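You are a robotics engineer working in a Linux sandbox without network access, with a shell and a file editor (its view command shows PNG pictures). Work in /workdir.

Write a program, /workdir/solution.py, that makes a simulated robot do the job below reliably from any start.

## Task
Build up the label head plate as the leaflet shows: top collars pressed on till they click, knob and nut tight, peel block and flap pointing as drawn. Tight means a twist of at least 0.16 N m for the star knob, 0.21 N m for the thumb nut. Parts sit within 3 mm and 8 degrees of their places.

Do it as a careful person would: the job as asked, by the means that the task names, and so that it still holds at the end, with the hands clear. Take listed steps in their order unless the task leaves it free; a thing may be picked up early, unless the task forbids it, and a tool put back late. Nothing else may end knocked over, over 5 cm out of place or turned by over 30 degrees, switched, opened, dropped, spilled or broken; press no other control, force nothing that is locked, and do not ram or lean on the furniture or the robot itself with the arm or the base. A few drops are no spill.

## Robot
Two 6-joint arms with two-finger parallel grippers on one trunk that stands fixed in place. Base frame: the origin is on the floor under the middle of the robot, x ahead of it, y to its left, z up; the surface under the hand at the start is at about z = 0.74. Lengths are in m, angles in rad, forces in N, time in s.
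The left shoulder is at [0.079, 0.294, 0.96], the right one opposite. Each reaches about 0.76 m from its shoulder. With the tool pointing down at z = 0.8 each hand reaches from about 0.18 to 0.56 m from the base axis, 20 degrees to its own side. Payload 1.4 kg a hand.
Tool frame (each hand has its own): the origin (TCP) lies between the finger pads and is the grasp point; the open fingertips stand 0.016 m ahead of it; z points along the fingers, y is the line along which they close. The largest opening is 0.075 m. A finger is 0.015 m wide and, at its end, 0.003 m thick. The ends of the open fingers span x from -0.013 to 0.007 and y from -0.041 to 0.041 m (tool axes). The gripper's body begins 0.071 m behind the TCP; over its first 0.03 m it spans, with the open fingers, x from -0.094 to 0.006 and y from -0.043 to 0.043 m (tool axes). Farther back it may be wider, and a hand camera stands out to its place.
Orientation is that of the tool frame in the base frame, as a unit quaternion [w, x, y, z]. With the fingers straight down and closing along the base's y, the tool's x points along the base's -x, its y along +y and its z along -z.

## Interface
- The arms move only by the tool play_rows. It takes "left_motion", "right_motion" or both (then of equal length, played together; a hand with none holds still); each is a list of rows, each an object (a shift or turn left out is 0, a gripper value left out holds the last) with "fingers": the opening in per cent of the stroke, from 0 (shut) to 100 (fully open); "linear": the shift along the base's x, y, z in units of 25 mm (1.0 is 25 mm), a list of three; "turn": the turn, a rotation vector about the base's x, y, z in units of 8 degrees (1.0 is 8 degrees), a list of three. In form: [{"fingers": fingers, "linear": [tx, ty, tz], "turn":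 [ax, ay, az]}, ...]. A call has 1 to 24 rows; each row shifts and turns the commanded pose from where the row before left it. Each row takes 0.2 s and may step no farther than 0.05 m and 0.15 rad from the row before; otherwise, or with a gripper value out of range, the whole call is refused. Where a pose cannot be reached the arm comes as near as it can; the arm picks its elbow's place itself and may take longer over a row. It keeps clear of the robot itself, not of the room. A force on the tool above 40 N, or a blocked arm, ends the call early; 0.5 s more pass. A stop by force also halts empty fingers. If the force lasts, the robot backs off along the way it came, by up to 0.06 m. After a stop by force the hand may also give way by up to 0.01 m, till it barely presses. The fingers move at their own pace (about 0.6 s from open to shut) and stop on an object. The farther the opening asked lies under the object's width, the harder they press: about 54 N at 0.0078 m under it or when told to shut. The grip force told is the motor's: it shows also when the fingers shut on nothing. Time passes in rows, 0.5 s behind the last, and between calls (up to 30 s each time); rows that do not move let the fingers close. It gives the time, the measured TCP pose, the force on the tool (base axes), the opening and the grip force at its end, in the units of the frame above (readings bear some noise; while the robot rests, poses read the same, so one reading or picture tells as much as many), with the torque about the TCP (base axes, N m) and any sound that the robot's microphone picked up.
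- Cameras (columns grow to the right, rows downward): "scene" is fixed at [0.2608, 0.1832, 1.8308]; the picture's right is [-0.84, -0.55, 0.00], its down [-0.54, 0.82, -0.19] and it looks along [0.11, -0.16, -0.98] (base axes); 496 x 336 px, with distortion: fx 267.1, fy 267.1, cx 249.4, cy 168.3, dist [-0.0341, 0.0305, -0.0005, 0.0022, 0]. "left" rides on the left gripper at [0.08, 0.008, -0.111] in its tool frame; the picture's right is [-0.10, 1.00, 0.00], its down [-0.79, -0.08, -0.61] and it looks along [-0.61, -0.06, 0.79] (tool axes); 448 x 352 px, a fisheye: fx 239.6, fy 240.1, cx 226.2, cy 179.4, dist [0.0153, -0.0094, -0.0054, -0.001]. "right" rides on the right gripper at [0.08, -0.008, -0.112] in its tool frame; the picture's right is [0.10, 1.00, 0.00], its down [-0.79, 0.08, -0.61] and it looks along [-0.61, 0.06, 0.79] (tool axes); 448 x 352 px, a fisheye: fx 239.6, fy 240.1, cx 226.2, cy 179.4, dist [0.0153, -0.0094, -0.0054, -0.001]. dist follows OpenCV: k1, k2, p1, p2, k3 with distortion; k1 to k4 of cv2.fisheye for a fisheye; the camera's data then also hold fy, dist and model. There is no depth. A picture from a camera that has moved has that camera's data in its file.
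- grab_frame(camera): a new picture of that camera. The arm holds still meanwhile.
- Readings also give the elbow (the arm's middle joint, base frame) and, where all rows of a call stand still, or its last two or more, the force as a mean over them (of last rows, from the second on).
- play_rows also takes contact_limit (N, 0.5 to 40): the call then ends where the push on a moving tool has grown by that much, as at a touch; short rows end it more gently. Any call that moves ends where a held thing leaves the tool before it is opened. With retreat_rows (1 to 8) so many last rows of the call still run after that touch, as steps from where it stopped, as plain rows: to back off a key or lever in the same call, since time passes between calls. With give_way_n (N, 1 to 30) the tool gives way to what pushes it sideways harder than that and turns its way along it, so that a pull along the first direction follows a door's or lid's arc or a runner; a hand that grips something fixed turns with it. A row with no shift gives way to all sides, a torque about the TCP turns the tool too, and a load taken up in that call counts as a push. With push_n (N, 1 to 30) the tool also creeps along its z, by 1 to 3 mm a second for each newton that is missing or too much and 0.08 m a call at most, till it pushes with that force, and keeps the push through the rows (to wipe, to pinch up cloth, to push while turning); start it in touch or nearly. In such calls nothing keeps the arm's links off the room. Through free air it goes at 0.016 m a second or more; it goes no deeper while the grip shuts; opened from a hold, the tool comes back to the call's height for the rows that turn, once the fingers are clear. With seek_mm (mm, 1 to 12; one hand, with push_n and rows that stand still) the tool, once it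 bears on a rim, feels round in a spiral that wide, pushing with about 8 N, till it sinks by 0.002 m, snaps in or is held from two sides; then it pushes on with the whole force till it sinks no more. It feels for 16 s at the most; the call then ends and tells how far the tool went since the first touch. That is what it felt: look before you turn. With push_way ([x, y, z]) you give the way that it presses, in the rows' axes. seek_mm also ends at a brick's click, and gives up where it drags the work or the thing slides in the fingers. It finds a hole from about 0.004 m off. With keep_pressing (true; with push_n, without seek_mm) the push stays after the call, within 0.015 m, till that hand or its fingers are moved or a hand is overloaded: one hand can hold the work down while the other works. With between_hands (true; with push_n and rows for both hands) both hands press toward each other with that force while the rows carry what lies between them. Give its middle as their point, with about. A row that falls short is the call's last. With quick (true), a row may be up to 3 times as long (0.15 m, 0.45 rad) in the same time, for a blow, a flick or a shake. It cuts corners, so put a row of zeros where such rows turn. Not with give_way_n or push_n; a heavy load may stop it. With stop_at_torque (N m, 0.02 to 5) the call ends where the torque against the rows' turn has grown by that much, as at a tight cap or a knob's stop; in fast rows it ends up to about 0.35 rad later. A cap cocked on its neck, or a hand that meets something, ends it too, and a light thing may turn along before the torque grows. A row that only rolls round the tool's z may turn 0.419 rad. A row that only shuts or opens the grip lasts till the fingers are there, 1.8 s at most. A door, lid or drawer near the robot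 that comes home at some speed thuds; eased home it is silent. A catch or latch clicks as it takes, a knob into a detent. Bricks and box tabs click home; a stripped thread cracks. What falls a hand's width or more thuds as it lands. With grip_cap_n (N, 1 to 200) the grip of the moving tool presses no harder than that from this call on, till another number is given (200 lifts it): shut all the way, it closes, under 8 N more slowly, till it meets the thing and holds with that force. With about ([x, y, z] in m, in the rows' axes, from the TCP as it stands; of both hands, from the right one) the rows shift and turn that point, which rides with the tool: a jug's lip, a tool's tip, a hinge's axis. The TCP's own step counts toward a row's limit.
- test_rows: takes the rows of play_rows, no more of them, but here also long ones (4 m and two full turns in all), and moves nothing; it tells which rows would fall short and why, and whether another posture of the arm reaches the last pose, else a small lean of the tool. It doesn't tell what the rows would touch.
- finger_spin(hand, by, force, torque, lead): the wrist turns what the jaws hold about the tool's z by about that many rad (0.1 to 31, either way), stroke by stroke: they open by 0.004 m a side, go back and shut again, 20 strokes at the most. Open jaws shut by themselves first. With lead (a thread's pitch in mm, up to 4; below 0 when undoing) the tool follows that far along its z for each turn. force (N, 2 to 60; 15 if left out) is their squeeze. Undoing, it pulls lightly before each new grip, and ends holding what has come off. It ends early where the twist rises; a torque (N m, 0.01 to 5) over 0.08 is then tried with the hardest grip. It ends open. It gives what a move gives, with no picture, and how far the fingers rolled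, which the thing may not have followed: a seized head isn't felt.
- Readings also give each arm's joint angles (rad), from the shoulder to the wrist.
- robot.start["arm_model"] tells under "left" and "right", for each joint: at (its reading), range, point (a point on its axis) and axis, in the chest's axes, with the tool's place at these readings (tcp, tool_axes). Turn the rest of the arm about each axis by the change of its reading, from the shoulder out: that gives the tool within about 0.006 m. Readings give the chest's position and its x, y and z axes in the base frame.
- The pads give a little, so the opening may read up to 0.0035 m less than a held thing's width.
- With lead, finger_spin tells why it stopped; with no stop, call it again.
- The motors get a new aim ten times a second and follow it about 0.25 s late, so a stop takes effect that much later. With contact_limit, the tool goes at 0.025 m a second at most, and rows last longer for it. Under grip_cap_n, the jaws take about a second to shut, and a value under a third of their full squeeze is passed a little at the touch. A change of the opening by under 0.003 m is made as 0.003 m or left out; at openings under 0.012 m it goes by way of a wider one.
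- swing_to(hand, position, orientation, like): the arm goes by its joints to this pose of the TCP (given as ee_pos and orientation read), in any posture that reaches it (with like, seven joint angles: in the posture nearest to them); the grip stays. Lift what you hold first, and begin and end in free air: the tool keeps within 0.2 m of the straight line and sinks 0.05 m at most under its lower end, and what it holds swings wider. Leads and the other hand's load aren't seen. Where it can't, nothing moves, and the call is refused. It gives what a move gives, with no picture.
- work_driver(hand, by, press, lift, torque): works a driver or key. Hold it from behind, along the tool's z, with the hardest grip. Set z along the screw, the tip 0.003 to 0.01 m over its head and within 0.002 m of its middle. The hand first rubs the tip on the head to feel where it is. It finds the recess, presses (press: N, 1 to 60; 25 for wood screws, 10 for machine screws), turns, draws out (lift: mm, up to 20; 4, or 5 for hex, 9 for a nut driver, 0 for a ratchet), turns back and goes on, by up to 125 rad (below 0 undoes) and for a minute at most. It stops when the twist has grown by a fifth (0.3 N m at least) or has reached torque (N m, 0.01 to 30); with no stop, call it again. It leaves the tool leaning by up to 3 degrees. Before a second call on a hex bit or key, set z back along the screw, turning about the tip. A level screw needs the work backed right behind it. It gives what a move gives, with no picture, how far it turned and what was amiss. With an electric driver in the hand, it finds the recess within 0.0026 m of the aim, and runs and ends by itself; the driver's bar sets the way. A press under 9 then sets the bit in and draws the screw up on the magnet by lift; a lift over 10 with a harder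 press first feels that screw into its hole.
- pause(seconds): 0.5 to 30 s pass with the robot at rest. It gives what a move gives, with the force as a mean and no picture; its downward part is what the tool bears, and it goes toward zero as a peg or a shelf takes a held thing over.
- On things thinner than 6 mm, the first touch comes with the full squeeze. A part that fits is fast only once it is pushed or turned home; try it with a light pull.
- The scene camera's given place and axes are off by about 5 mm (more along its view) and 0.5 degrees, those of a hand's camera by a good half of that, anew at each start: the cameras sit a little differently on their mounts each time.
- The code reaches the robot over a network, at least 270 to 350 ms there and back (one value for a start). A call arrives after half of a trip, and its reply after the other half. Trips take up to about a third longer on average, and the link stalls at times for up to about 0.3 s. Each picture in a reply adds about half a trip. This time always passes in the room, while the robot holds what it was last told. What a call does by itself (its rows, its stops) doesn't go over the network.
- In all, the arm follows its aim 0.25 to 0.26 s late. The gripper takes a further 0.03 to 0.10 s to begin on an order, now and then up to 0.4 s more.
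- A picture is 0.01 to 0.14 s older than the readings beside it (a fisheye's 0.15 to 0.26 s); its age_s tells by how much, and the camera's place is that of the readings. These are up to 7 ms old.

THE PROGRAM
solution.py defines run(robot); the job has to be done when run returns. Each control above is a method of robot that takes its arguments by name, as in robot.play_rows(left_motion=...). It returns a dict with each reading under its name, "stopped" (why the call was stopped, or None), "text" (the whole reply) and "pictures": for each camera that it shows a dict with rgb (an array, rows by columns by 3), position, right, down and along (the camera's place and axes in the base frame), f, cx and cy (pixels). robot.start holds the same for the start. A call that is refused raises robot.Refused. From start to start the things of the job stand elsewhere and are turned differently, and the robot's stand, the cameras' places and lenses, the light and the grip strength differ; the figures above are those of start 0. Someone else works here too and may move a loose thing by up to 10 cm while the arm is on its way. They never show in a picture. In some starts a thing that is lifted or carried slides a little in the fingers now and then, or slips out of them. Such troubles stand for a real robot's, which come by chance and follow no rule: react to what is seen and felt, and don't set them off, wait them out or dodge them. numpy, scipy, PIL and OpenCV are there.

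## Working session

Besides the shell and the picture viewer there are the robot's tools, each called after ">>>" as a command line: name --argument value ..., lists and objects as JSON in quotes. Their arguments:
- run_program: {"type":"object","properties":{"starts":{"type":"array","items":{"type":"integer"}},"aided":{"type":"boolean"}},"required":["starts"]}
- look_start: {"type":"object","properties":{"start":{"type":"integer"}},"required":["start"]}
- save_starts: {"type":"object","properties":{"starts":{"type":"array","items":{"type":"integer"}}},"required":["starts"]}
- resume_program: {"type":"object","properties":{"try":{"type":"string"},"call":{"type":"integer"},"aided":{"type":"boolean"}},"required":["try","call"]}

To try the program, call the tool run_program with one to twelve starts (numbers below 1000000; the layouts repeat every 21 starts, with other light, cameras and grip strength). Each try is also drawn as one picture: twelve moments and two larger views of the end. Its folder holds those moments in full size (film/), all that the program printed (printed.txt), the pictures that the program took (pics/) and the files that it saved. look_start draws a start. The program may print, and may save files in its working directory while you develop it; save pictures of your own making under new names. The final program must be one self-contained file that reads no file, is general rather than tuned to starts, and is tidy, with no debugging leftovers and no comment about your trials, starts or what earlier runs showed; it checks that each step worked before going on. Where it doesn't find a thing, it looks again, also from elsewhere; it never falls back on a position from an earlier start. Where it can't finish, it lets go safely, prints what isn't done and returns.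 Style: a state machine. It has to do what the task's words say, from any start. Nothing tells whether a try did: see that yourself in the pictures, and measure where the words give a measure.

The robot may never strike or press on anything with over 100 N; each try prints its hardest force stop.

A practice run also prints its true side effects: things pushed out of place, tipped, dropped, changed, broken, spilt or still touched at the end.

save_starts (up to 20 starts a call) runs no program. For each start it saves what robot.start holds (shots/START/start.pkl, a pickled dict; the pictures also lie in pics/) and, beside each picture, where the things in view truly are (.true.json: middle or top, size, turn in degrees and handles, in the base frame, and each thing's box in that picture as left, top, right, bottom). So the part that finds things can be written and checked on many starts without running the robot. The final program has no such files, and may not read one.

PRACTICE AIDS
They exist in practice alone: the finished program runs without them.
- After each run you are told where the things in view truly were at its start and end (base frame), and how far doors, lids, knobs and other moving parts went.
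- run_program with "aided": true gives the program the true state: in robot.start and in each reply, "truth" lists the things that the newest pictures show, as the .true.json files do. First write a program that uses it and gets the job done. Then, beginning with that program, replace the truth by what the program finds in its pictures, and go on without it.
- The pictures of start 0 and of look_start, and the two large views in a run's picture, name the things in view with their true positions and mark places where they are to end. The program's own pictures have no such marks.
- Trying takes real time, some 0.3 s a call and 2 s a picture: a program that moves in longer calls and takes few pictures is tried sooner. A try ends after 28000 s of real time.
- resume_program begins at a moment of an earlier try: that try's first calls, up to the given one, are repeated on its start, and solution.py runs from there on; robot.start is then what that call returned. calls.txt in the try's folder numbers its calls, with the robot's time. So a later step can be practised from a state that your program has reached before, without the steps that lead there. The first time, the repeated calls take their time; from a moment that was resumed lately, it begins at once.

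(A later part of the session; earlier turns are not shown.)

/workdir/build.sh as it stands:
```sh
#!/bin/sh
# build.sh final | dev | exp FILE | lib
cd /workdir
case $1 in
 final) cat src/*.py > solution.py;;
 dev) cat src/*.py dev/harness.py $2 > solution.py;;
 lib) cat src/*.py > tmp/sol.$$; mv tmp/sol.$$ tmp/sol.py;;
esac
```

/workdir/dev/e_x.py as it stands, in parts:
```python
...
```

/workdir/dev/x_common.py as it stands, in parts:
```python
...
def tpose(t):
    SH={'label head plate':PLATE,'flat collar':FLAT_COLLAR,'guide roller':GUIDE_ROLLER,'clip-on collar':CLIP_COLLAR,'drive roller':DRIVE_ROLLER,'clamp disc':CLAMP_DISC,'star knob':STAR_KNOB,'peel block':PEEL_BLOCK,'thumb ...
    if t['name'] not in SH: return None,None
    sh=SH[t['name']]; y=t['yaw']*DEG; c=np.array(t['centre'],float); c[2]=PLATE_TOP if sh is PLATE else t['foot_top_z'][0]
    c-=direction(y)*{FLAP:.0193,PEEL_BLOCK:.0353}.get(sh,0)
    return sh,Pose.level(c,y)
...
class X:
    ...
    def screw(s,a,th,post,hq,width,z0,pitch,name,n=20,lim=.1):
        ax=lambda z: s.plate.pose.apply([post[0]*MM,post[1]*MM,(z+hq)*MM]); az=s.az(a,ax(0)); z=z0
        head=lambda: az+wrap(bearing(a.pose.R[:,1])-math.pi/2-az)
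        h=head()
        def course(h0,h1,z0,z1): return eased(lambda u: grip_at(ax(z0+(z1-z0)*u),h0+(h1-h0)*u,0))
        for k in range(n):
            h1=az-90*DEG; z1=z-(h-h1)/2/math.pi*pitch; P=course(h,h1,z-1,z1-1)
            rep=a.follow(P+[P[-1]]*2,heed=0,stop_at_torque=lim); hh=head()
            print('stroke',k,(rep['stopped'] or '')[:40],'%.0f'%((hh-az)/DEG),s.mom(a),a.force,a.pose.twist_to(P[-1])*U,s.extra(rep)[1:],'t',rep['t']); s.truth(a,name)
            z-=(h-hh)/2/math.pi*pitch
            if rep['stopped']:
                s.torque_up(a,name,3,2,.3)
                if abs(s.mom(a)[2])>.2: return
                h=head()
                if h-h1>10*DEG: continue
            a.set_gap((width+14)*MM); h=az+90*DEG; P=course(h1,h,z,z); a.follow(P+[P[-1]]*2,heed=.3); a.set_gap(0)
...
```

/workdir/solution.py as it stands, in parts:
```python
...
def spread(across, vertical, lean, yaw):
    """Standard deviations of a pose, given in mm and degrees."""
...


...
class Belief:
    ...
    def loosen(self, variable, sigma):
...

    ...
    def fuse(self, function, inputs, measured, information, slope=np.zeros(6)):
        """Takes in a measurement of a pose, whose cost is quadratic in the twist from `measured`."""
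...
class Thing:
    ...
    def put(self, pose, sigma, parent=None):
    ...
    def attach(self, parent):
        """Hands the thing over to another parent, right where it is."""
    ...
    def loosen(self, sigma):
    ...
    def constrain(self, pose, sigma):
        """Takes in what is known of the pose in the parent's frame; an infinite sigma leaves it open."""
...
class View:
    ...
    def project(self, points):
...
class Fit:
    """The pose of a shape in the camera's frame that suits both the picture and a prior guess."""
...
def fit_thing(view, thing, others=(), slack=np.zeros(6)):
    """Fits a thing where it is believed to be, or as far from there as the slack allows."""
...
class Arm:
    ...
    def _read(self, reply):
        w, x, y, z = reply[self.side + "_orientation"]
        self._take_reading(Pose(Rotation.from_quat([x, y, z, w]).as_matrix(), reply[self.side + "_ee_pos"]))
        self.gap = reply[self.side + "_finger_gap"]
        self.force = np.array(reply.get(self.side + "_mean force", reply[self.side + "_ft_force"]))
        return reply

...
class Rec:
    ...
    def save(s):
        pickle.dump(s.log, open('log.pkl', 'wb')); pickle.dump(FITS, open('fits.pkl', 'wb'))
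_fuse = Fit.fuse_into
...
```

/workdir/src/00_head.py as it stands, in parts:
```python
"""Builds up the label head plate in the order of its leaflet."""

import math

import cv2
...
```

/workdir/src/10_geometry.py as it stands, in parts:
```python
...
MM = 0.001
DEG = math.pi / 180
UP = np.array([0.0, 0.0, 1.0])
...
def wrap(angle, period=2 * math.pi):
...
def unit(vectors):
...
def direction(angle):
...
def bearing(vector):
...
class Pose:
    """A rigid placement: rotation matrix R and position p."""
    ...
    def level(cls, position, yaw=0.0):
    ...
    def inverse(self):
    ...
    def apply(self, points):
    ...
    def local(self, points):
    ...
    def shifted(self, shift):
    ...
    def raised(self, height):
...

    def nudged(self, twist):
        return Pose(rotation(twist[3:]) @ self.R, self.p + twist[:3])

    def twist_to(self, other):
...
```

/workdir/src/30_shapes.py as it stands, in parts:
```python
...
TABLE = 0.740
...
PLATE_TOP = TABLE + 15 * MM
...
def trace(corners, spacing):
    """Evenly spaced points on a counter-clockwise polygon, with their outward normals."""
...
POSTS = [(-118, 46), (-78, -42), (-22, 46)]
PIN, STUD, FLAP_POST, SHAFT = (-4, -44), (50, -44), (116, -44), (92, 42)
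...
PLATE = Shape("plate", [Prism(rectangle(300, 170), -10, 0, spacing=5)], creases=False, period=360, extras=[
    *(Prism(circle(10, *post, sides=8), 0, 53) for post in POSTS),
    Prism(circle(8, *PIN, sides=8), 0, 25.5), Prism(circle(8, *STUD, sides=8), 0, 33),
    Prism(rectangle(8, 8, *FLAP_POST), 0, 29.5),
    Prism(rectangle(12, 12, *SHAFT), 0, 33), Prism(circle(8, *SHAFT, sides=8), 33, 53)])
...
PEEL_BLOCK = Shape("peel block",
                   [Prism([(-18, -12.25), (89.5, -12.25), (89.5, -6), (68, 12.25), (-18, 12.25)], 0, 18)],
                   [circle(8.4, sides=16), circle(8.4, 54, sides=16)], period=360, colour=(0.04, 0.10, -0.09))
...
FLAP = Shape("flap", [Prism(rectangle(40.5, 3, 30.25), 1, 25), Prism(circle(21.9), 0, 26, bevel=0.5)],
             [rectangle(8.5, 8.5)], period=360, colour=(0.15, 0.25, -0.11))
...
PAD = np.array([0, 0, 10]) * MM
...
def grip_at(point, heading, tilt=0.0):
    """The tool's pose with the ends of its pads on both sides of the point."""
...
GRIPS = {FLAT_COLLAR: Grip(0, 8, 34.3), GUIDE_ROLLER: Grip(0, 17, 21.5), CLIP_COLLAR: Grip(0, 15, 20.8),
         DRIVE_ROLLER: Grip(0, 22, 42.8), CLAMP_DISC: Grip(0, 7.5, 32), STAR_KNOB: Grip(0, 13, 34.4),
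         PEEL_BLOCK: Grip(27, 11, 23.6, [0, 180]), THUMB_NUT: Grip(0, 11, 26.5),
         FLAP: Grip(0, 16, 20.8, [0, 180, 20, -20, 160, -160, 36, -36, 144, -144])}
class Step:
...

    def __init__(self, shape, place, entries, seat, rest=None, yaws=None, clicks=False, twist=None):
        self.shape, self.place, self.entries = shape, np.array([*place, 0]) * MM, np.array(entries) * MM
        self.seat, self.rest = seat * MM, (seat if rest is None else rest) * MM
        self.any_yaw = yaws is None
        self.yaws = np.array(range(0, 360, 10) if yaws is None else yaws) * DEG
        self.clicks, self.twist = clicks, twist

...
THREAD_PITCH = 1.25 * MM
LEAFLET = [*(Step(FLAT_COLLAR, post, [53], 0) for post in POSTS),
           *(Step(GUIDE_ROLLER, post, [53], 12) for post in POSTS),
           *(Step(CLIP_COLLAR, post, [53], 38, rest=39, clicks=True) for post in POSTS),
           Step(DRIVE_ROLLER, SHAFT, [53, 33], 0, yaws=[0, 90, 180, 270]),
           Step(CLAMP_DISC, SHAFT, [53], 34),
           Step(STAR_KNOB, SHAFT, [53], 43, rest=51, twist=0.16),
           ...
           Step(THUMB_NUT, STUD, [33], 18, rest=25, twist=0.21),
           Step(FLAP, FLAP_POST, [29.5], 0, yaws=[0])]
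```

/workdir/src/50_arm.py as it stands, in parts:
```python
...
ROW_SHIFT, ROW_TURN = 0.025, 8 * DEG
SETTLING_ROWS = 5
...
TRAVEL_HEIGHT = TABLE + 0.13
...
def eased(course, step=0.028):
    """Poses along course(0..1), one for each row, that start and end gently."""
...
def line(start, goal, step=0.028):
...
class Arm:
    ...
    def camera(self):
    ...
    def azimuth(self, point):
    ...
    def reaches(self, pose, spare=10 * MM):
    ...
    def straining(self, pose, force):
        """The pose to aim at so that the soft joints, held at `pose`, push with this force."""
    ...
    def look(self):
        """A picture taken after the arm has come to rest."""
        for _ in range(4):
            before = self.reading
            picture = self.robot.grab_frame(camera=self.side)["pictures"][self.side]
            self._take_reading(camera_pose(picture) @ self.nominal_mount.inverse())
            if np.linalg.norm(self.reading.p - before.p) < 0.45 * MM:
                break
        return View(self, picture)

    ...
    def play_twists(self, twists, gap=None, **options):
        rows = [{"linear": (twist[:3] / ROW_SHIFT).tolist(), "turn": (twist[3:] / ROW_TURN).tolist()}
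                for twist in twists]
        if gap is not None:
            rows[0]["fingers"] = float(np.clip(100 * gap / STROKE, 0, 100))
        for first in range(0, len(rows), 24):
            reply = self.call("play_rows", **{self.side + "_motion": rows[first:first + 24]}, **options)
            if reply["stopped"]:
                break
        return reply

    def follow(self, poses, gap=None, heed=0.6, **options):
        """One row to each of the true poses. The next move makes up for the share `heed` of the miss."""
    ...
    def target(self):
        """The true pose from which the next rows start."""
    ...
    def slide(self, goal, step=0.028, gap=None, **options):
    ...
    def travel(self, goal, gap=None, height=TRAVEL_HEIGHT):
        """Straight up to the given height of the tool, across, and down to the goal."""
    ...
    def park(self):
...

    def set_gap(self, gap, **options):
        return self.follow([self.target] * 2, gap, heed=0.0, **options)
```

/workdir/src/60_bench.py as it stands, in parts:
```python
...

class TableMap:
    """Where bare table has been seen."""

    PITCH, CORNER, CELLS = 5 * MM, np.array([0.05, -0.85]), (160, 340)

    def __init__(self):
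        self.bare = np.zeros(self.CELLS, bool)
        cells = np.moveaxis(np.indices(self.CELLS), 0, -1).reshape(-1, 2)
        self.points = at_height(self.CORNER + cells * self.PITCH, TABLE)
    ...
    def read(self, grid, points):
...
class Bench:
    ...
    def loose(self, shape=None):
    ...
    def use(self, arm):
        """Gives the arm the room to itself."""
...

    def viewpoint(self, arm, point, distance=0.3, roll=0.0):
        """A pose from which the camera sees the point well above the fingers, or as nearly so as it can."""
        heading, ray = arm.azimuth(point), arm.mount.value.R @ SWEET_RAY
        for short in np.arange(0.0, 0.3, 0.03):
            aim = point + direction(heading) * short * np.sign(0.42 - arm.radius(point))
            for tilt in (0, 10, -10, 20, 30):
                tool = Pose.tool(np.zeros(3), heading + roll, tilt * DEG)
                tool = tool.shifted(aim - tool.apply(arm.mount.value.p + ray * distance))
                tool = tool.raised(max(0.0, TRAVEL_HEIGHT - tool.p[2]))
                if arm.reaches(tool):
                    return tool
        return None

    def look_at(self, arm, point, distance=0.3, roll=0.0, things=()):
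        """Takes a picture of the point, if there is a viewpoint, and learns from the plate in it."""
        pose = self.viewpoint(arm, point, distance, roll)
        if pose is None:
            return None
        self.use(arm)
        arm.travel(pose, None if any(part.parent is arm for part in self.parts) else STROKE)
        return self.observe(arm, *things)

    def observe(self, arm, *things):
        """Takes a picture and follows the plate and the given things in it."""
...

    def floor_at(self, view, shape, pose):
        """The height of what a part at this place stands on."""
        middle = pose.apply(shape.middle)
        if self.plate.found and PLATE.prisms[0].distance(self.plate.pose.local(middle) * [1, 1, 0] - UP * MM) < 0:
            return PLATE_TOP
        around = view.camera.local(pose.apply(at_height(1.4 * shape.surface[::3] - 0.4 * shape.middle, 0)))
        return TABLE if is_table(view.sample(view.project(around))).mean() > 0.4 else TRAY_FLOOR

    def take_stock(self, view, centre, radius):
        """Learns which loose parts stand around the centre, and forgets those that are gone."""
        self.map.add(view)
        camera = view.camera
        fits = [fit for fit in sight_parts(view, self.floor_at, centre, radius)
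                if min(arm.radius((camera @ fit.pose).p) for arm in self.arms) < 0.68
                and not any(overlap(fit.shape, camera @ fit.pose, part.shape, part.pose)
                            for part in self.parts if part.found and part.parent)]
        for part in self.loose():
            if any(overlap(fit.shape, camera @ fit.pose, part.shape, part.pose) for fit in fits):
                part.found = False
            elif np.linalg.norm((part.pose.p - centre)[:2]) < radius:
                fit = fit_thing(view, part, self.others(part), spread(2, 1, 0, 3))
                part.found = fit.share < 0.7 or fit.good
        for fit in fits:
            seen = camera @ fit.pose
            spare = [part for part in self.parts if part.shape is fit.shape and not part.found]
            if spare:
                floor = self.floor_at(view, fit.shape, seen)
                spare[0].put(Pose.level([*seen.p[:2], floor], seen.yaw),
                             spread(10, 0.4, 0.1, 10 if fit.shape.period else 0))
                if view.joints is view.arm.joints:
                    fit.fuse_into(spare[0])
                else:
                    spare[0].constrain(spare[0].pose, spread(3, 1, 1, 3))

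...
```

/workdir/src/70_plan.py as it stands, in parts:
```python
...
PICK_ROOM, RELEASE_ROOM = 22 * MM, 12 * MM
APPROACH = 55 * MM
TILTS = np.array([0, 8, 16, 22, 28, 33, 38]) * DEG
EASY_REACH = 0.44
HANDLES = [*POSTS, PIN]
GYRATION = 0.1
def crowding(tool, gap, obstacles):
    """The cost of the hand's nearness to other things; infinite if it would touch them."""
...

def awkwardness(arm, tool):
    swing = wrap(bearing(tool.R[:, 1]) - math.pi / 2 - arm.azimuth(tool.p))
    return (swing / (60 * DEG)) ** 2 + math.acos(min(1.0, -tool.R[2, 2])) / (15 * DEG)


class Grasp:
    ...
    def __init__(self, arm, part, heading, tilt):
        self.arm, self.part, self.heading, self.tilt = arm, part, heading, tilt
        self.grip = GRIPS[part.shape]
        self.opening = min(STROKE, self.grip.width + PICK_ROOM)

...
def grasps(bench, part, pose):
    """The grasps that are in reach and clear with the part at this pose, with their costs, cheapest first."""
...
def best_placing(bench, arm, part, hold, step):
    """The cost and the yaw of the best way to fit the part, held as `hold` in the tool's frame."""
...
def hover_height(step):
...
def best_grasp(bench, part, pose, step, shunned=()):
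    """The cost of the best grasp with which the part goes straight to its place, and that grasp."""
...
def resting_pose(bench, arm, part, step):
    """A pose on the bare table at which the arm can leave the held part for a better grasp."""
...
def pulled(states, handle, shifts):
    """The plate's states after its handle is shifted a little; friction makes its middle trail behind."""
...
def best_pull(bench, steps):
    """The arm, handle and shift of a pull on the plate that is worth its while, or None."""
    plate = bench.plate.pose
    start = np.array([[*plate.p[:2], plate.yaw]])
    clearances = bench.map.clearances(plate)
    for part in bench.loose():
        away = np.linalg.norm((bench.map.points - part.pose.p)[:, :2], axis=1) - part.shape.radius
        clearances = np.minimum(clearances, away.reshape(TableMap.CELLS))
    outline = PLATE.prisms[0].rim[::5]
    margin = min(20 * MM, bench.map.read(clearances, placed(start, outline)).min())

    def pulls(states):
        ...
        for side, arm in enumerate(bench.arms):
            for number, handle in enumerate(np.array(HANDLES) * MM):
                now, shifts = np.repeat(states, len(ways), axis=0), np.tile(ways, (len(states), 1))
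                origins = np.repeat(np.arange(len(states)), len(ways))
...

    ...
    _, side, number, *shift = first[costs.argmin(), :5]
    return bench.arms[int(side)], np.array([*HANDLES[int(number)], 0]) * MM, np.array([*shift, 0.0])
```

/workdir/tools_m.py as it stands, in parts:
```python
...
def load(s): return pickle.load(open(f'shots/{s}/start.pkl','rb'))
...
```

View /workdir/start0/pics/000_scene.png

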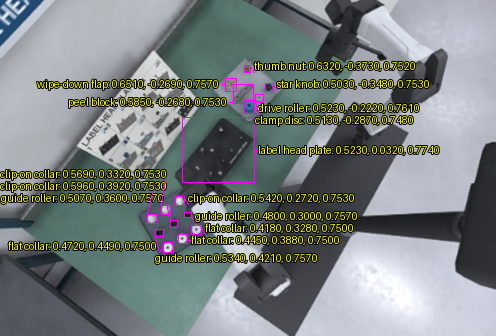

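```bash
cd /workdir; cat > src/80_skills.py <<'EOF'


# ----------------------------------------------------------------------------------------------
# Skills
# ----------------------------------------------------------------------------------------------

DRAG_FORCE = 7.0
ENTERED = 3.5 * MM
WIDTH_LEEWAY = 3.5 * MM
SEATED_TWIST = 0.2
FIRM_TWIST = 0.5


def drag_plate(bench, arm, handle, shift):
    """Takes the plate by one of its posts and slides it over the table."""
    plate = bench.plate

    def least_tilt(point):
        return next((tilt for tilt in TILTS for tool in [grip_at(point, arm.azimuth(point), tilt)]
                     if arm.reaches(tool) and arm.reaches(tool.raised(APPROACH), 0.0)), TILTS[-1])

    def tool_at(share):
        point = plate.pose.apply(handle) + shift * share
        return grip_at(point, arm.azimuth(point), np.interp(share, [0, 1], tilts))

    tilts = [least_tilt(plate.pose.apply(handle) + shift * share) for share in (0, 1)]
    bench.use(arm)
    arm.travel(tool_at(0).raised(APPROACH), 55 * MM)
    if bench.observe(arm).seen[plate] is False:
        return
    arm.slide(tool_at(0), 0.015)
    arm.set_gap(0.0)
    if arm.gap > 4 * MM:
        way, force = eased(tool_at, 0.008), unit(shift) * DRAG_FORCE
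        way = [way[0]] * 3 + way + [way[-1]] * 4
        arm.follow([arm.straining(pose, force * min(1.0, (row + 1) / 4)) for row, pose in enumerate(way)], heed=0.0)
        arm.relax()
        moved = (arm.pose.apply(PAD) - plate.pose.apply(handle))[:2]
        state = np.array([*plate.pose.p[:2], plate.pose.yaw])
        for _ in range(20):
            state = pulled(state, handle[:2], moved / 20)
        plate.put(Pose.level([*state[:2], PLATE_TOP], state[2]), spread(15, 0.5, 0.1, 8))
    arm.set_gap(55 * MM)
    arm.slide(arm.pose.raised(APPROACH), 0.015)


class Hold:
    """A part in an arm's fingers, on its way to the place of a step."""

    def __init__(self, bench, arm, part, step):
        self.bench, self.arm, self.part, self.step = bench, arm, part, step
        self.grip = GRIPS[part.shape]
        self.yaw = 0.0

    @property
    def firm(self):
        return abs(self.arm.gap - self.grip.width) < WIDTH_LEEWAY

    @property
    def height(self):
        """How high the part's underside is over the plate."""
        return self.bench.plate.pose.local(self.part.pose.apply(self.grip.point * [1, 1, 0]))[2]

    def tool_for(self, pose):
        return pose @ self.part.variable.value.inverse()

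    def tool(self, height, turn=0.0):
        """The tool's pose that has the part upright at this height over its place."""
        return self.tool_for(self.bench.plate.pose @ self.step.on_plate(height, self.yaw + turn))

    def close(self):
        """Shuts the fingers, which centre the part between them; tells whether they hold it."""
        self.arm.set_gap(0.0)
        if self.firm:
            self.part.attach(self.arm)
            self.part.loosen(np.array([0.5 * MM, 3 * MM, 0.5 * MM, 1 * DEG, 0.7 * DEG, 1 * DEG]))
            held = self.part.variable.value
            self.part.constrain(held.shifted(held.apply(self.grip.point) * [0, -1, 0]),
                                np.array([np.inf, 0.3 * MM, np.inf, np.inf, np.inf, np.inf]))
        return self.firm

    def open(self):
        self.arm.relax()
        self.arm.set_gap(self.grip.width + RELEASE_ROOM)

    def look(self):
        """Follows the part and the plate; tells whether the plate is where it is believed to be."""
        return self.bench.observe(self.arm, self.part).seen[self.bench.plate] is not False

    def hover(self, height):
        """Brings the part to rest right over its place, in two ever shorter moves."""
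        for above, pace in ((9 * MM, 0.006), (5 * MM, 0.002)):
            self.arm.slide(self.tool(height + above), pace, heed=0.5)
            self.look()

    def wriggle(self, start, end, radius, push=0.0):
        """Lowers the part in small circles, so that it finds its post, and ends with the given push."""
        heights = np.r_[np.arange(start, end, -0.6 * MM), np.full(round(1.5 * push), end)]
        forces = np.interp(range(len(heights)), [0.4 * len(heights), 0.8 * len(heights)], [0.0, push])
        poses = []
        for row, (height, force) in enumerate(zip(heights, forces)):
            swing = radius * min(1.0, (len(heights) - 1 - row) / 2)
            turn = swing / (23 * MM) * math.sin(0.86 * row) * self.step.square
            pose = self.tool(height, turn).shifted(direction(1.26 * row) * swing)
            poses.append(self.arm.straining(pose, -UP * force))
        self.arm.follow(poses + poses[-1:] * SETTLING_ROWS, heed=0.0)

    def touches(self, height):
        """Takes in that the part's underside bears on something at this height."""
        def on_plate():
            return self.bench.plate.pose.inverse() @ self.part.pose

        self.bench.belief.fuse(on_plate, self.part.inputs | self.bench.plate.inputs,
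                               on_plate().raised(height - self.height), np.diag([0, 0, (1.0 * MM) ** -2, 0, 0, 0]))

    def press(self):
        """Pushes the part down ever harder; tells whether it clicked."""
        arm, tool, heard = self.arm, self.tool(self.step.seat), len(self.arm.sounds)
        for force in (8, 16, 21, 26, 30, 34):
            reply = arm.slide(arm.straining(tool, -UP * force), 0.012, heed=0.0)
            if reply["stopped"] or "snap" in arm.sounds[heard:]:
                break
        arm.relax()
        return "snap" in arm.sounds[heard:]

    def free_turn(self, way):
        """How far the hand can turn the part about its post, counter-clockwise for a way of 1."""
        obstacles = self.bench.obstacles(self.tool(self.step.seat).p - UP * 10 * MM, self.part)
        for turn in np.arange(10, 200, 10) * DEG:
            tool = self.tool(self.step.rest, way * turn)
            if (abs(swing_of(self.arm, tool)) > 95 * DEG or not self.arm.reaches(tool)
                    or crowding(tool, self.grip.width + RELEASE_ROOM, obstacles) == math.inf):
                return turn - 10 * DEG
        return turn

    def screw(self, height, angle):
        """Turns the part clockwise down its thread until the twist rises; gives the angle that it went."""
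        arm, before = self.arm, self.arm.pose
        way = eased(lambda share: self.tool(height - MM - share * angle / math.tau * THREAD_PITCH, -share * angle))
        arm.follow(way + way[-1:] * 2, heed=0.0, stop_at_torque=0.3)
        went = angle / 2 + wrap(-bearing((arm.pose.R @ before.R.T)[:, 0]) - angle / 2)
        self.yaw -= went
        return went

    def resists_pull(self):
        """Whether the part stays down under a light pull."""
        start, before = self.arm.pose, self.height
        self.arm.slide(start.raised(15 * MM), 0.006, heed=0.0)
        stays = self.height < before + 6 * MM
        if stays:
            self.arm.slide(start, 0.006, heed=0.0)
        return stays

    def tighten(self):
        """Twists on in small steps, till the twist is firm or grows no more; gives the greatest twist."""
        arm, twists = self.arm, [abs(self.arm.moment[2])]
        while max(twists) < FIRM_TWIST and (len(twists) < 5 or twists[-1] > max(twists[:-3]) + 0.03):
            arm.follow([arm.target.nudged(np.r_[0, 0, 0, -2 * DEG * UP])] * 3, heed=0.0)
            twists.append(abs(arm.moment[2]))
        return max(twists)
EOF
cat > src/90_job.py <<'EOF'


# ----------------------------------------------------------------------------------------------
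# The job as a state machine: each state has a method of its name that returns the next state
# ----------------------------------------------------------------------------------------------

State = enum.Enum("State", "FIND_PLATE CALIBRATE SURVEY ARRANGE CHOOSE SEARCH PICK CARRY SET_DOWN INSERT SEAT "
                           "PRESS ENGAGE REGRIP TURN TIGHTEN RELEASE VERIFY LOST GIVE_UP FINISH")

VISITS_PER_STEP = {State.SEARCH: 4, State.SET_DOWN: 4, State.INSERT: 12, State.ENGAGE: 8, State.PRESS: 5,
                   State.REGRIP: 45, State.TURN: 45, State.TIGHTEN: 30, State.CHOOSE: 16, State.CARRY: 16}
MOST_PULLS = 5
SWEEP = [(5, 0.48), (30, 0.48), (45, 0.32), (0, 0.3), (-25, 0.48), (55, 0.5), (-45, 0.33)]
PLATE_VIEWS = [(0.32, 0, 0), (0.27, 55, 0), (0.27, -55, 0), (0.25, 0, 20), (0.26, 0, -10)]


class Job:
    def __init__(self, robot):
        self.robot = robot
        self.bench = Bench(robot)
        self.steps = list(LEAFLET)
        self.visits = collections.Counter()
        self.surveyed = False
        self.pulls = 0
        self.arranged_at = None
        self.last_seen = None
        self.grasp = self.hold = None
        self.shunned = []
        self.thread_height = 0.0

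    @property
    def step(self):
        return self.steps[0]

    def run(self, state=State.FIND_PLATE):
        while state is not State.FINISH:
            self.visits[state] += 1
            if state is not State.GIVE_UP and self.visits[state] > VISITS_PER_STEP.get(state, 12):
                state = State.GIVE_UP
            try:
                state = getattr(self, state.name.lower())()
            except self.robot.Refused as refusal:
                print("refused:", refusal)
                state = State.FINISH if state is State.GIVE_UP else State.GIVE_UP
        self.finish()

    def sweep(self, count=None):
        """Pictures of the table from place to place, with the points that they aim at."""
        for arm in self.bench.arms:
            for angle, radius in SWEEP[:count]:
                point = arm.base + radius * direction(arm.inward * angle * DEG) + UP * TABLE
                view = self.bench.look_at(arm, point)
                if view:
                    yield view, point

    def find_plate(self):
        bench, plate = self.bench, self.bench.plate
        arms = sorted(bench.arms, key=lambda arm: arm.radius(plate.pose.p)) if plate.found else []
        views = itertools.chain((bench.look_at(arm, plate.pose.p) for arm in ([self.hold.arm] if self.hold else arms)),
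                                (view for view, _ in self.sweep()))
        if not any(view and view.seen[plate] for view in views):
            return State.FIND_PLATE if self.visits[State.FIND_PLATE] < 2 else State.GIVE_UP
        if self.hold:
            return State.CARRY
        return State.ARRANGE if self.surveyed else State.CALIBRATE

    def calibrate(self):
        """Looks at the plate from many sides, which tells how each arm's readings are off."""
        bench = self.bench
        for arm in sorted(bench.arms, key=lambda arm: arm.parked):
            for distance, roll, tilt in PLATE_VIEWS:
                bench.look_at(arm, bench.plate.pose.p, distance, roll * DEG, tilt * DEG)
        return State.CHOOSE if self.surveyed else State.SURVEY

    def survey(self):
        for view, point in self.sweep(4):
            self.bench.take_stock(view, point, 0.2)
        self.surveyed = True
        return State.ARRANGE

    def arrange(self):
        """Slides the plate to where the hands reach all of its posts."""
        pull = best_pull(self.bench, self.steps) if self.pulls < MOST_PULLS else None
        if pull:
            self.pulls += 1
            drag_plate(self.bench, *pull)
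            return State.FIND_PLATE
        moved, self.pulls, self.arranged_at = self.pulls, 0, self.bench.plate.pose
        return State.CALIBRATE if moved else State.CHOOSE

    def choose(self):
        """Picks the part and the grasp for the next step; failing that, one for moving the part nearer."""
        bench, parts = self.bench, self.bench.loose(self.step.shape)
        if np.abs(bench.plate.pose.apply(PLATE.corners) - self.arranged_at.apply(PLATE.corners)).max() > 25 * MM:
            return State.ARRANGE
        options = [best_grasp(bench, part, part.pose, self.step, self.shunned) for part in parts]
        options += [(100 + cost, grasp) for part in parts for cost, grasp in grasps(bench, part, part.pose)[:1]]
        self.grasp = min(options, key=lambda option: option[0], default=(0, None))[1]
        return State.PICK if self.grasp else State.SEARCH

    def search(self):
        """Looks for the next step's part where it was last seen, then all over the table."""
        bench, known = self.bench, len(self.bench.loose(self.step.shape))
        near = [] if self.last_seen is None else [
            (arm, self.last_seen, roll) for arm in sorted(bench.arms, key=lambda arm: arm.radius(self.last_seen))[:1]
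            for roll in (0, 50 * DEG, -50 * DEG)]
        for view, point in itertools.chain(((bench.look_at(arm, point, 0.26, roll), point) for arm, point, roll in near),
                                           self.sweep()):
            if view:
                bench.take_stock(view, point, 0.2)
            if len(bench.loose(self.step.shape)) > known:
                break
        return State.CHOOSE

    def pick(self):
        bench, grasp, arm = self.bench, self.grasp, self.grasp.arm
        expected = grasp.part.pose
        self.last_seen = expected.apply(grasp.grip.point * [1, 1, 0])
        bench.use(arm)
        arm.travel(grasp.tool.raised(APPROACH), grasp.opening)
        bench.take_stock(bench.observe(arm), self.last_seen, 0.13)
        found = [part for part in bench.loose(self.step.shape) if np.linalg.norm(part.pose.p - expected.p) < 12 * MM
                 and (grasp.grip.headings is None or abs(wrap(part.pose.yaw - expected.yaw)) < 15 * DEG)]
        if not found:
            return State.CHOOSE
        part = grasp.part = found[0]
        hold = Hold(bench, arm, part, self.step)
        for above in (22 * MM, 0.0):
            arm.slide(grasp.tool.raised(above), 0.012)
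            if bench.observe(arm, part).seen[part] is False:
                break
        else:
            if np.linalg.norm(arm.pose.p - grasp.tool.p) > 2 * MM:
                arm.slide(grasp.tool)
            if hold.close():
                self.hold = hold
                arm.slide(arm.pose.raised(APPROACH), 0.015)
                hold.look()
                return State.CARRY if hold.firm else State.LOST
            arm.set_gap(grasp.opening)
            self.shunned.append(grasp.heading)
        arm.slide(arm.pose.raised(APPROACH), 0.015)
        return State.CHOOSE

    def carry(self):
        hold, arm, step = self.hold, self.hold.arm, self.step
        cost, yaw = best_placing(self.bench, arm, hold.part, hold.part.variable.value, step)
        if yaw is None:
            return State.SET_DOWN
        hold.yaw = yaw
        if step.twist:
            hold.yaw += min(hold.free_turn(1), 50 * DEG)
        arm.travel(hold.tool(hover_height(step)))
        if not hold.firm:
            return State.LOST
        return State.INSERT if hold.look() else State.FIND_PLATE

    def set_down(self):
        """Leaves the part on the table, where it can be taken in a better way."""
        hold, arm, part = self.hold, self.hold.arm, self.hold.part
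        pose = resting_pose(self.bench, arm, part, self.step) or self.grasp.origin
        arm.travel(hold.tool_for(pose).raised(APPROACH))
        if not hold.firm:
            return State.LOST
        hold.look()
        arm.slide(hold.tool_for(pose).raised(-3 * MM), 0.008, heed=0.0)
        hold.open()
        part.put(Pose.level([*part.pose.p[:2], pose.p[2]], part.pose.yaw), spread(3, 0.4, 0.1, 3))
        self.hold = None
        arm.slide(arm.pose.raised(APPROACH), 0.015)
        return State.CHOOSE

    def insert(self):
        """Threads the part onto each post that it meets; each new attempt feels about more widely."""
        hold, step = self.hold, self.step
        attempt = self.visits[State.INSERT] - 1
        for top in step.entries:
            if hold.height < top - ENTERED:
                continue
            hold.hover(top)
            if not hold.firm:
                return State.LOST
            hold.wriggle(top + 3 * MM, top - 8 * MM, (1.2 + 0.6 * (attempt % 4)) * MM,
                         5.0 if step.clicks else min(4.0, 1.5 * attempt))
            if hold.height > top - ENTERED and step.rest < top - ENTERED:
                hold.touches(top - 0.5 * MM)
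                return State.INSERT if hold.firm else State.LOST
        return State.SEAT

    def seat(self):
        """Slides the part down its post."""
        hold, step = self.hold, self.step
        if hold.height > step.rest + 3 * MM:
            hold.arm.slide(hold.tool(step.rest - 4 * MM), 0.004, heed=0.0)
        for push in (4.0, 9.0):
            if hold.height > step.rest + 2.5 * MM:
                hold.wriggle(step.rest, step.rest - 4 * MM, 1.5 * MM, push)
                hold.look()
        if not hold.firm:
            return State.LOST
        if hold.height > step.rest + 4 * MM:
            hold.arm.slide(hold.tool(hover_height(step)), 0.008)
            return State.INSERT if hold.look() else State.FIND_PLATE
        return State.ENGAGE if step.twist else State.PRESS if step.clicks else State.RELEASE

    def press(self):
        hold = self.hold
        if hold.press():
            return State.RELEASE
        if not hold.firm:
            return State.LOST
        if self.visits[State.PRESS] > 1 and hold.resists_pull():
            return State.RELEASE
        hold.look()
        return State.PRESS

    def engage(self):
        """Starts the thread, and tries it with a light pull before the fingers let go."""
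        hold, step = self.hold, self.step
        went = hold.screw(step.rest - 4 * MM, hold.free_turn(-1))
        if hold.resists_pull():
            self.thread_height = step.rest - went / math.tau * THREAD_PITCH
            return State.REGRIP
        if not hold.firm:
            return State.LOST
        hold.arm.slide(hold.tool(hover_height(step)), 0.008)
        return State.CARRY

    def regrip(self):
        """Lets go, turns back, and takes the threaded part from straight above."""
        bench, hold, step = self.bench, self.hold, self.step
        arm, part = hold.arm, hold.part
        hold.open()
        axis = bench.plate.pose @ step.on_plate(self.thread_height, hold.yaw)
        point = axis.apply(hold.grip.point)
        part.put(grip_at(point, arm.azimuth(point)).inverse() @ axis, np.zeros(6), arm)
        hold.yaw += hold.free_turn(1)
        goal, held = hold.tool(self.thread_height), part.variable.value
        part.put(step.on_plate(self.thread_height, hold.yaw), np.zeros(6), bench.plate)
        turn = swing_of(arm, goal) - swing_of(arm, arm.target)
        start, rest = arm.target, (arm.target.turned(point, turn)).twist_to(goal)
        way = eased(lambda share: start.turned(point, turn * share).nudged(rest * share))
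        arm.follow(way + way[-1:] * 3, heed=0.3)
        bench.observe(arm)
        part.put(held, np.zeros(6), arm)
        if np.linalg.norm(hold.tool(self.thread_height).p - arm.pose.p) > 2.5 * MM:
            arm.slide(hold.tool(self.thread_height), heed=0.3)
        arm.set_gap(0.0)
        return State.TURN if hold.firm else State.LOST

    def turn(self):
        hold = self.hold
        room = hold.free_turn(-1)
        went = hold.screw(self.thread_height, room)
        self.thread_height = max(self.step.seat, self.thread_height - went / math.tau * THREAD_PITCH)
        return State.TIGHTEN if went < room - 10 * DEG or abs(hold.arm.moment[2]) > SEATED_TWIST else State.REGRIP

    def tighten(self):
        """Ends the turning once the part is near its seat and takes well over the twist that is asked."""
        twist = self.hold.tighten()
        if twist > self.step.twist + 0.15 and self.thread_height < self.step.seat + 2.5 * MM:
            return State.RELEASE
        return State.REGRIP

    def release(self):
        hold, step = self.hold, self.step
        hold.open()
        hold.part.put(step.on_plate(step.seat, hold.yaw), np.zeros(6), self.bench.plate)
        self.hold = None
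        hold.arm.slide(hold.arm.pose.raised(hover_height(step) - step.seat + 15 * MM), 0.015)
        return State.VERIFY

    def verify(self):
        """Looks whether the part sits at its place, if need be from several sides."""
        bench, step, arm, part = self.bench, self.step, self.grasp.arm, self.grasp.part
        place = bench.plate.pose.apply(step.place + UP * step.seat)
        views = itertools.chain([bench.observe(arm)], (bench.look_at(arm, place, 0.22, roll * DEG, 15 * DEG)
                                                      for roll in (45, -45, 0)))
        if any(view and bench.sits(view, part, step) for view in views):
            self.steps.pop(0)
            self.visits.clear()
            self.shunned, self.last_seen = [], None
            return State.CHOOSE if self.steps else State.FINISH
        part.found, part.parent, self.last_seen = False, None, place
        return State.SEARCH

    def lost(self):
        """The part has left the fingers."""
        arm, part = self.hold.arm, self.hold.part
        self.last_seen = arm.pose.p * [1, 1, 0] + UP * TABLE
        part.found, part.parent, self.hold = False, None, None
        arm.travel(arm.pose.raised(max(0.0, TRAVEL_HEIGHT - arm.pose.p[2])), GRIPS[part.shape].width + RELEASE_ROOM)
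        return State.SEARCH

    def give_up(self):
        """Leaves a held part on its thread, or else on the table."""
        hold = self.hold
        if hold and hold.firm and not (hold.height < self.step.entries[0] - MM and self.visits[State.SEAT]):
            self.set_down()
        elif hold:
            hold.open()
        return State.FINISH

    def finish(self):
        for arm in self.bench.arms:
            arm.park()
        if self.steps:
            print("not done:", ", ".join(step.shape.name for step in self.steps))


def run(robot):
    Job(robot).run()
EOF
python - <<'EOF'
import re
def sub(f,a,b,n=1):
    s=open(f).read(); assert a in s,(f,a); open(f,'w').write(s.replace(a,b,n))
sub('src/00_head.py','import math\n','import collections\nimport enum\nimport itertools\nimport math\n')
sub('src/10_geometry.py','''    def nudged(self, twist):''','''    def turned(self, point, angle):
        """Turned about the vertical through the point."""
        return Pose.level(point, angle) @ self.shifted(-point)

    def nudged(self, twist):''')
sub('src/30_shapes.py','''rest=None, yaws=None, clicks=False, twist=None):''','''rest=None, yaws=None, square=False, clicks=False, twist=None):''')
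sub('src/30_shapes.py','''self.clicks, self.twist = clicks, twist''','''self.square, self.clicks, self.twist = square, clicks, twist''')
sub('src/30_shapes.py','''yaws=[0, 90, 180, 270])''','''yaws=[0, 90, 180, 270], square=True)''')
sub('src/30_shapes.py','''[29.5], 0, yaws=[0])''','''[29.5], 0, yaws=[0], square=True)''')
sub('src/50_arm.py','''        rows = [{"linear": (twist[:3] / ROW_SHIFT).tolist(), "turn": (twist[3:] / ROW_TURN).tolist()}
                for twist in twists]
''','''        rows = []
        for twist in twists:
            count = 1 + int(max(np.linalg.norm(twist[:3]) / 0.048, np.linalg.norm(twist[3:]) / 0.145))
            rows += [{"linear": (twist[:3] / count / ROW_SHIFT).tolist(),
                      "turn": (twist[3:] / count / ROW_TURN).tolist()} for _ in range(count)]
''')
sub('src/50_arm.py','''    def set_gap(self, gap, **options):
        return self.follow([self.target] * 2, gap, heed=0.0, **options)
''','''    def relax(self):
        """Stops pushing: aims at where the tool is."""
        if np.linalg.norm(self.target.twist_to(self.pose) / [1, 1, 1, 6, 6, 6]) > 6 * MM:
            self.follow(line(self.target, self.pose, 0.02), heed=0.0)

    def set_gap(self, gap):
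        return self.follow([self.target] * 2, gap, heed=0.0)
''')
sub('src/60_bench.py','''distance=0.3, roll=0.0):
        """A pose''','''distance, roll, tilt):
        """A pose''')
sub('src/60_bench.py','''            for tilt in (0, 10, -10, 20, 30):
                tool = Pose.tool(np.zeros(3), heading + roll, tilt * DEG)''','''            for lean in (tilt, *np.array([0, 10, -10, 20, 30]) * DEG):
                tool = Pose.tool(np.zeros(3), heading + roll, lean)''')
sub('src/60_bench.py','''distance=0.3, roll=0.0, things=()):''','''distance=0.3, roll=0.0, tilt=0.0):''')
sub('src/60_bench.py','''self.viewpoint(arm, point, distance, roll)''','''self.viewpoint(arm, point, distance, roll, tilt)''')
sub('src/60_bench.py','''        return self.observe(arm, *things)
''','''        return self.observe(arm)
''')
sub('src/60_bench.py','''    def floor_at(self''','''    def sits(self, view, part, step):
        """Whether the picture shows the part at the place of the step, all the way down."""
        seated, others = part.variable.value, self.others(part)
        turns = np.arange(0, part.shape.period, 12 * DEG) if step.any_yaw and part.shape.period else [0.0]
        fits = []
        for turn in turns:
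            part.put(seated @ Pose.level(np.zeros(3), turn), spread(0.3, 3, 0, 4 * bool(part.shape.period)), self.plate)
            fits.append(fit_thing(view, part, others))
        part.put(seated, np.zeros(6), self.plate)
        fit = max(fits, key=lambda fit: fit.quality)
        miss = seated.twist_to(self.plate.pose.inverse() @ view.camera @ fit.pose)
        return fit.good and fit.share > 0.4 and abs(miss[2]) < 2.5 * MM and (step.any_yaw or abs(miss[5]) < 8 * DEG)

    def floor_at(self''')
sub('src/70_plan.py','''def awkwardness(arm, tool):
    swing = wrap(bearing(tool.R[:, 1]) - math.pi / 2 - arm.azimuth(tool.p))
    return (swing / (60 * DEG)) ** 2''','''def swing_of(arm, tool):
    """How far the hand is turned from the arm's plane, counter-clockwise."""
    return wrap(bearing(tool.R[:, 1]) - math.pi / 2 - arm.azimuth(tool.p))


def awkwardness(arm, tool):
    return (swing_of(arm, tool) / (60 * DEG)) ** 2''')
sub('src/70_plan.py','''        self.grip = GRIPS[part.shape]
        self.opening''','''        self.grip, self.origin = GRIPS[part.shape], part.pose
        self.opening''')
sub('src/70_plan.py','''HANDLES = [*POSTS, PIN]''','''HANDLES = np.array([*((*post, 30) for post in POSTS), (*PIN, 15)]) * MM''')
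sub('src/70_plan.py','''enumerate(np.array(HANDLES) * MM):''','''enumerate(handles[:, :2]):''')
sub('src/70_plan.py','''    outline = PLATE.prisms[0].rim[::5]
''','''    outline = PLATE.prisms[0].rim[::5]
    handles = HANDLES if any(step.shape is PEEL_BLOCK for step in steps) else HANDLES[:len(POSTS)]
''')
sub('src/70_plan.py','''np.array([*HANDLES[int(number)], 0]) * MM, np''','''handles[int(number)], np''')
EOF
cat > dev/harness.py <<'EOF'


# ---- dev harness
import pickle, io, time, traceback, zlib, base64
np.set_printoptions(precision=1, suppress=True, linewidth=170)
FITS = []; SNAPS = {}; LINES = []
U = np.array([1e3, 1e3, 1e3, 57.3, 57.3, 57.3])
SHN = {'label head plate': PLATE, 'wipe-down flap': FLAP, **{s.name: s for s in GRIPS}}
class Rec:
    def __init__(s, robot):
        s.r = robot; s.log = [('start', {}, robot.start)]; s.start = robot.start; s.Refused = robot.Refused; s.truth = robot.start.get('truth'); s.t = 0; s.base = 0
    def __getattr__(s, n):
        f = getattr(s.r, n)
        def g(**k):
            r = f(**k); s.log.append((n, k, r)); s.t = r.get('t', s.t)
            if n == 'grab_frame': s.truth = r.get('truth')
            if r.get('stopped') and 'stop_at_torque' not in k: say('  STOPPED', r['stopped'][:150])
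            if r.get('heard'): say('  heard', r['heard'])
            return r
        return g
    def save(s):
        pickle.dump(s.log, open('log.pkl', 'wb')); pickle.dump(FITS, open('fits.pkl', 'wb')); pickle.dump(SNAPS, open('snaps.pkl', 'wb'))
        open('trace.txt', 'w').write('\n'.join(LINES) + '\n')
REC = None
def say(*a):
    LINES.append('%4d %4.0f ' % (REC.base + len(REC.log) - 1, REC.t) + ' '.join(str(x) for x in a))
def true_pose(t):
    sh = SHN[t['name']]; y = t['yaw'] * DEG; c = np.array(t['centre'], float)
    c[2] = PLATE_TOP if sh is PLATE else c[2] - sh.height / 2
    return Pose.level(c - direction(y) * {FLAP: .0193, PEEL_BLOCK: .0353}.get(sh, 0), y)
def err(th):
    c = [(true_pose(t), t) for t in (REC.truth or []) if SHN.get(t['name']) is th.shape]
    if not c: return ''
    p, t = min(c, key=lambda x: np.linalg.norm(x[0].p - th.pose.p))
    return 'err%s yaw%.1f lean%.0f/%s' % ((th.pose.p - p.p) * 1e3, wrap(th.pose.yaw - p.yaw, th.shape.period or 1e-9) / DEG, th.pose.lean / DEG, t.get('tilt'))
_fit = Fit.__init__; LASTFIT = {}
def _fit2(self, view, shape, *a, **k):
    _fit(self, view, shape, *a, **k); LASTFIT.setdefault(shape, []).append(self)
Fit.__init__ = _fit2
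def keep(f):
    if f.count >= 12 and hasattr(f, 'edges'): FITS.append((REC.base + len(REC.log) - 1, f.shape.name, f.view.project(f.pose.apply(f.points)), f.edges, f.strong, f.quality))
def fs(sh):
    F = LASTFIT.get(sh, [])[-2:]
    for f in F[-1:]: keep(f)
    return '/'.join('n%d q%.2f s%.1f' % (f.count, f.quality, f.surprise) + (' c%.1f' % f.colour_miss if sh is not PLATE and f.count >= 12 else '') for f in F)
def wrapm(cls, name, after):
    f = getattr(cls, name)
    def g(self, *a, **k):
        r = f(self, *a, **k); after(self, r, *a, **k); return r
    setattr(cls, name, g)
def _obs(b, v, arm, *things):
    say('  see', arm.side[0], ' | '.join('%s %s %s %s' % (t.shape.name[:5], str(s)[0], fs(t.shape), err(t)) for t, s in v.seen.items())); LASTFIT.clear()
wrapm(Bench, 'observe', _obs)
def _stock(b, r, v, c, rad):
    say('  stock', ' '.join(p.shape.name[:2] + p.shape.name[-2:] for p in b.loose()))
    if REC.truth:
        for p in b.loose():
            c = [np.linalg.norm((true_pose(t).p - p.pose.p)[:2]) for t in REC.truth if SHN.get(t['name']) is p.shape]
            if c and .005 < min(c) and np.linalg.norm((p.pose.p - v.camera.p)[:2]) < .2: say('    odd', p.shape.name, p.pose.p * 1e3, err(p))
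    LASTFIT.clear()
wrapm(Bench, 'take_stock', _stock)
def _sits(b, r, v, part, step):
    F = LASTFIT.get(part.shape, []); f = max(F, key=lambda f: f.quality); LASTFIT[part.shape] = [f]
    say('  sits', r, fs(part.shape), 'share %.2f' % f.share, part.variable.value.twist_to(b.plate.pose.inverse() @ v.camera @ f.pose) * U, err(part)); LASTFIT.clear()
wrapm(Bench, 'sits', _sits)
def rel(h):
    q = h.bench.plate.pose.inverse() @ h.part.pose
    return 'at%s lean%.1f yaw%.1f gap%.1f' % ((q.p - h.step.place) * 1e3, q.lean / DEG, wrap(q.yaw - h.yaw) / DEG, h.arm.gap * 1e3)
def frc(h):
    r = [x[2] for x in REC.log if x[0] != 'grab_frame'][-1]; return 'F%s M%.2f' % (np.array(r[h.arm.side + '_ft_force']), h.arm.moment[2])
for n in 'hover wriggle press screw resists_pull tighten touches'.split():
    wrapm(Hold, n, lambda h, r, *a, n=n, **k: say(' ', n, '' if r is None else np.round(r, 2), rel(h), frc(h)))
wrapm(Hold, 'close', lambda h, r: say('  close', r, 'gap%.1f' % (h.arm.gap * 1e3), h.part.variable.value.apply(h.grip.point) * 1e3 if r else ''))
_drag = drag_plate
def drag_plate(b, arm, h, sh):
    p = b.plate.pose; _drag(b, arm, h, sh); say('  drag', arm.side, h * 1e3, sh * 1e3, p.p * 1e3, round(p.yaw / DEG), '->', b.plate.pose.p * 1e3, round(b.plate.pose.yaw / DEG))
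SHARED = [PLATE, *GRIPS, *GRIPS.values(), *LEAFLET, *State]
class Pk(pickle.Pickler):
    def persistent_id(s, o):
        if o is REC: return 'robot'
        if type(o).__name__ in ('Shape', 'Grip', 'Step', 'State'): return next(i for i, x in enumerate(SHARED) if x is o)
    def reducer_override(s, o):
        if isinstance(o, type) and globals().get(o.__name__) is o: return eval, ('__import__("builtins")._G["%s"]' % o.__name__,)
        if type(o).__name__ == 'TableMap': return type(o), (), {'bare': o.bare}
        return NotImplemented
class Un(pickle.Unpickler):
    def persistent_load(s, i): return REC if i == 'robot' else SHARED[i]
import builtins; builtins._G = globals()
def snap(job, state):
    f = io.BytesIO(); Pk(f).dump((job, state)); return zlib.compress(f.getvalue())
def unsnap(b): return Un(io.BytesIO(zlib.decompress(b))).load()
DEPTH = [0]
def wrap_state(st):
    name = st.name.lower(); f = getattr(Job, name)
    def g(job):
        if st.name not in ('TURN', 'REGRIP') or job.visits[st] % 4 == 1:
            try: SNAPS[(REC.base + len(REC.log) - 1, st.name)] = snap(job, st)
            except Exception as e: say('snap failed', repr(e))
        x = ''
        if st is State.PICK: x = '%s tilt%.0f swing%.0f %s' % (job.grasp.arm.side, job.grasp.tilt / DEG, swing_of(job.grasp.arm, job.grasp.tool) / DEG, job.grasp.part.pose.p * 1e3)
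        say(st.name, job.step.shape.name if job.steps else '', job.visits[st], x); t = time.process_time()
        if st.name in ('LOST', 'GIVE_UP', 'SEARCH', 'SET_DOWN'): print(LINES[-1])
        r = f(job)
        if time.process_time() - t > 8: say('  cpu %.0f' % (time.process_time() - t))
        if job.steps and len(job.steps) <= STOP_AT: return State.FINISH
        return r
    setattr(Job, name, g)
for st in State: wrap_state(st)
STOP_AT = 0; RESUME = None
def main(r):
    if RESUME:
        r.base, b = RESUME; job, st = unsnap(base64.b64decode(b)); job.visits[st] -= 1; job.run(st)
    else: Job(r).run()
def run(robot):
    global REC
    REC = Rec(robot); t = time.time()
    try: main(REC)
    except Exception: traceback.print_exc(); say(traceback.format_exc()); print(LINES[-1][-600:])
    finally: REC.save(); print('calls', len(REC.log), 'pics', sum(x[0] == 'grab_frame' for x in REC.log), 't', REC.t, 'real %.0f' % (time.time() - t))
EOF
echo "STOP_AT = 12" > dev/e_x.py; ./build.sh dev dev/e_x.py; python -c "import solution"; python -m pyflakes solution.py 2>&1 | head
```

```text
python3.13: No module named pyflakes
```

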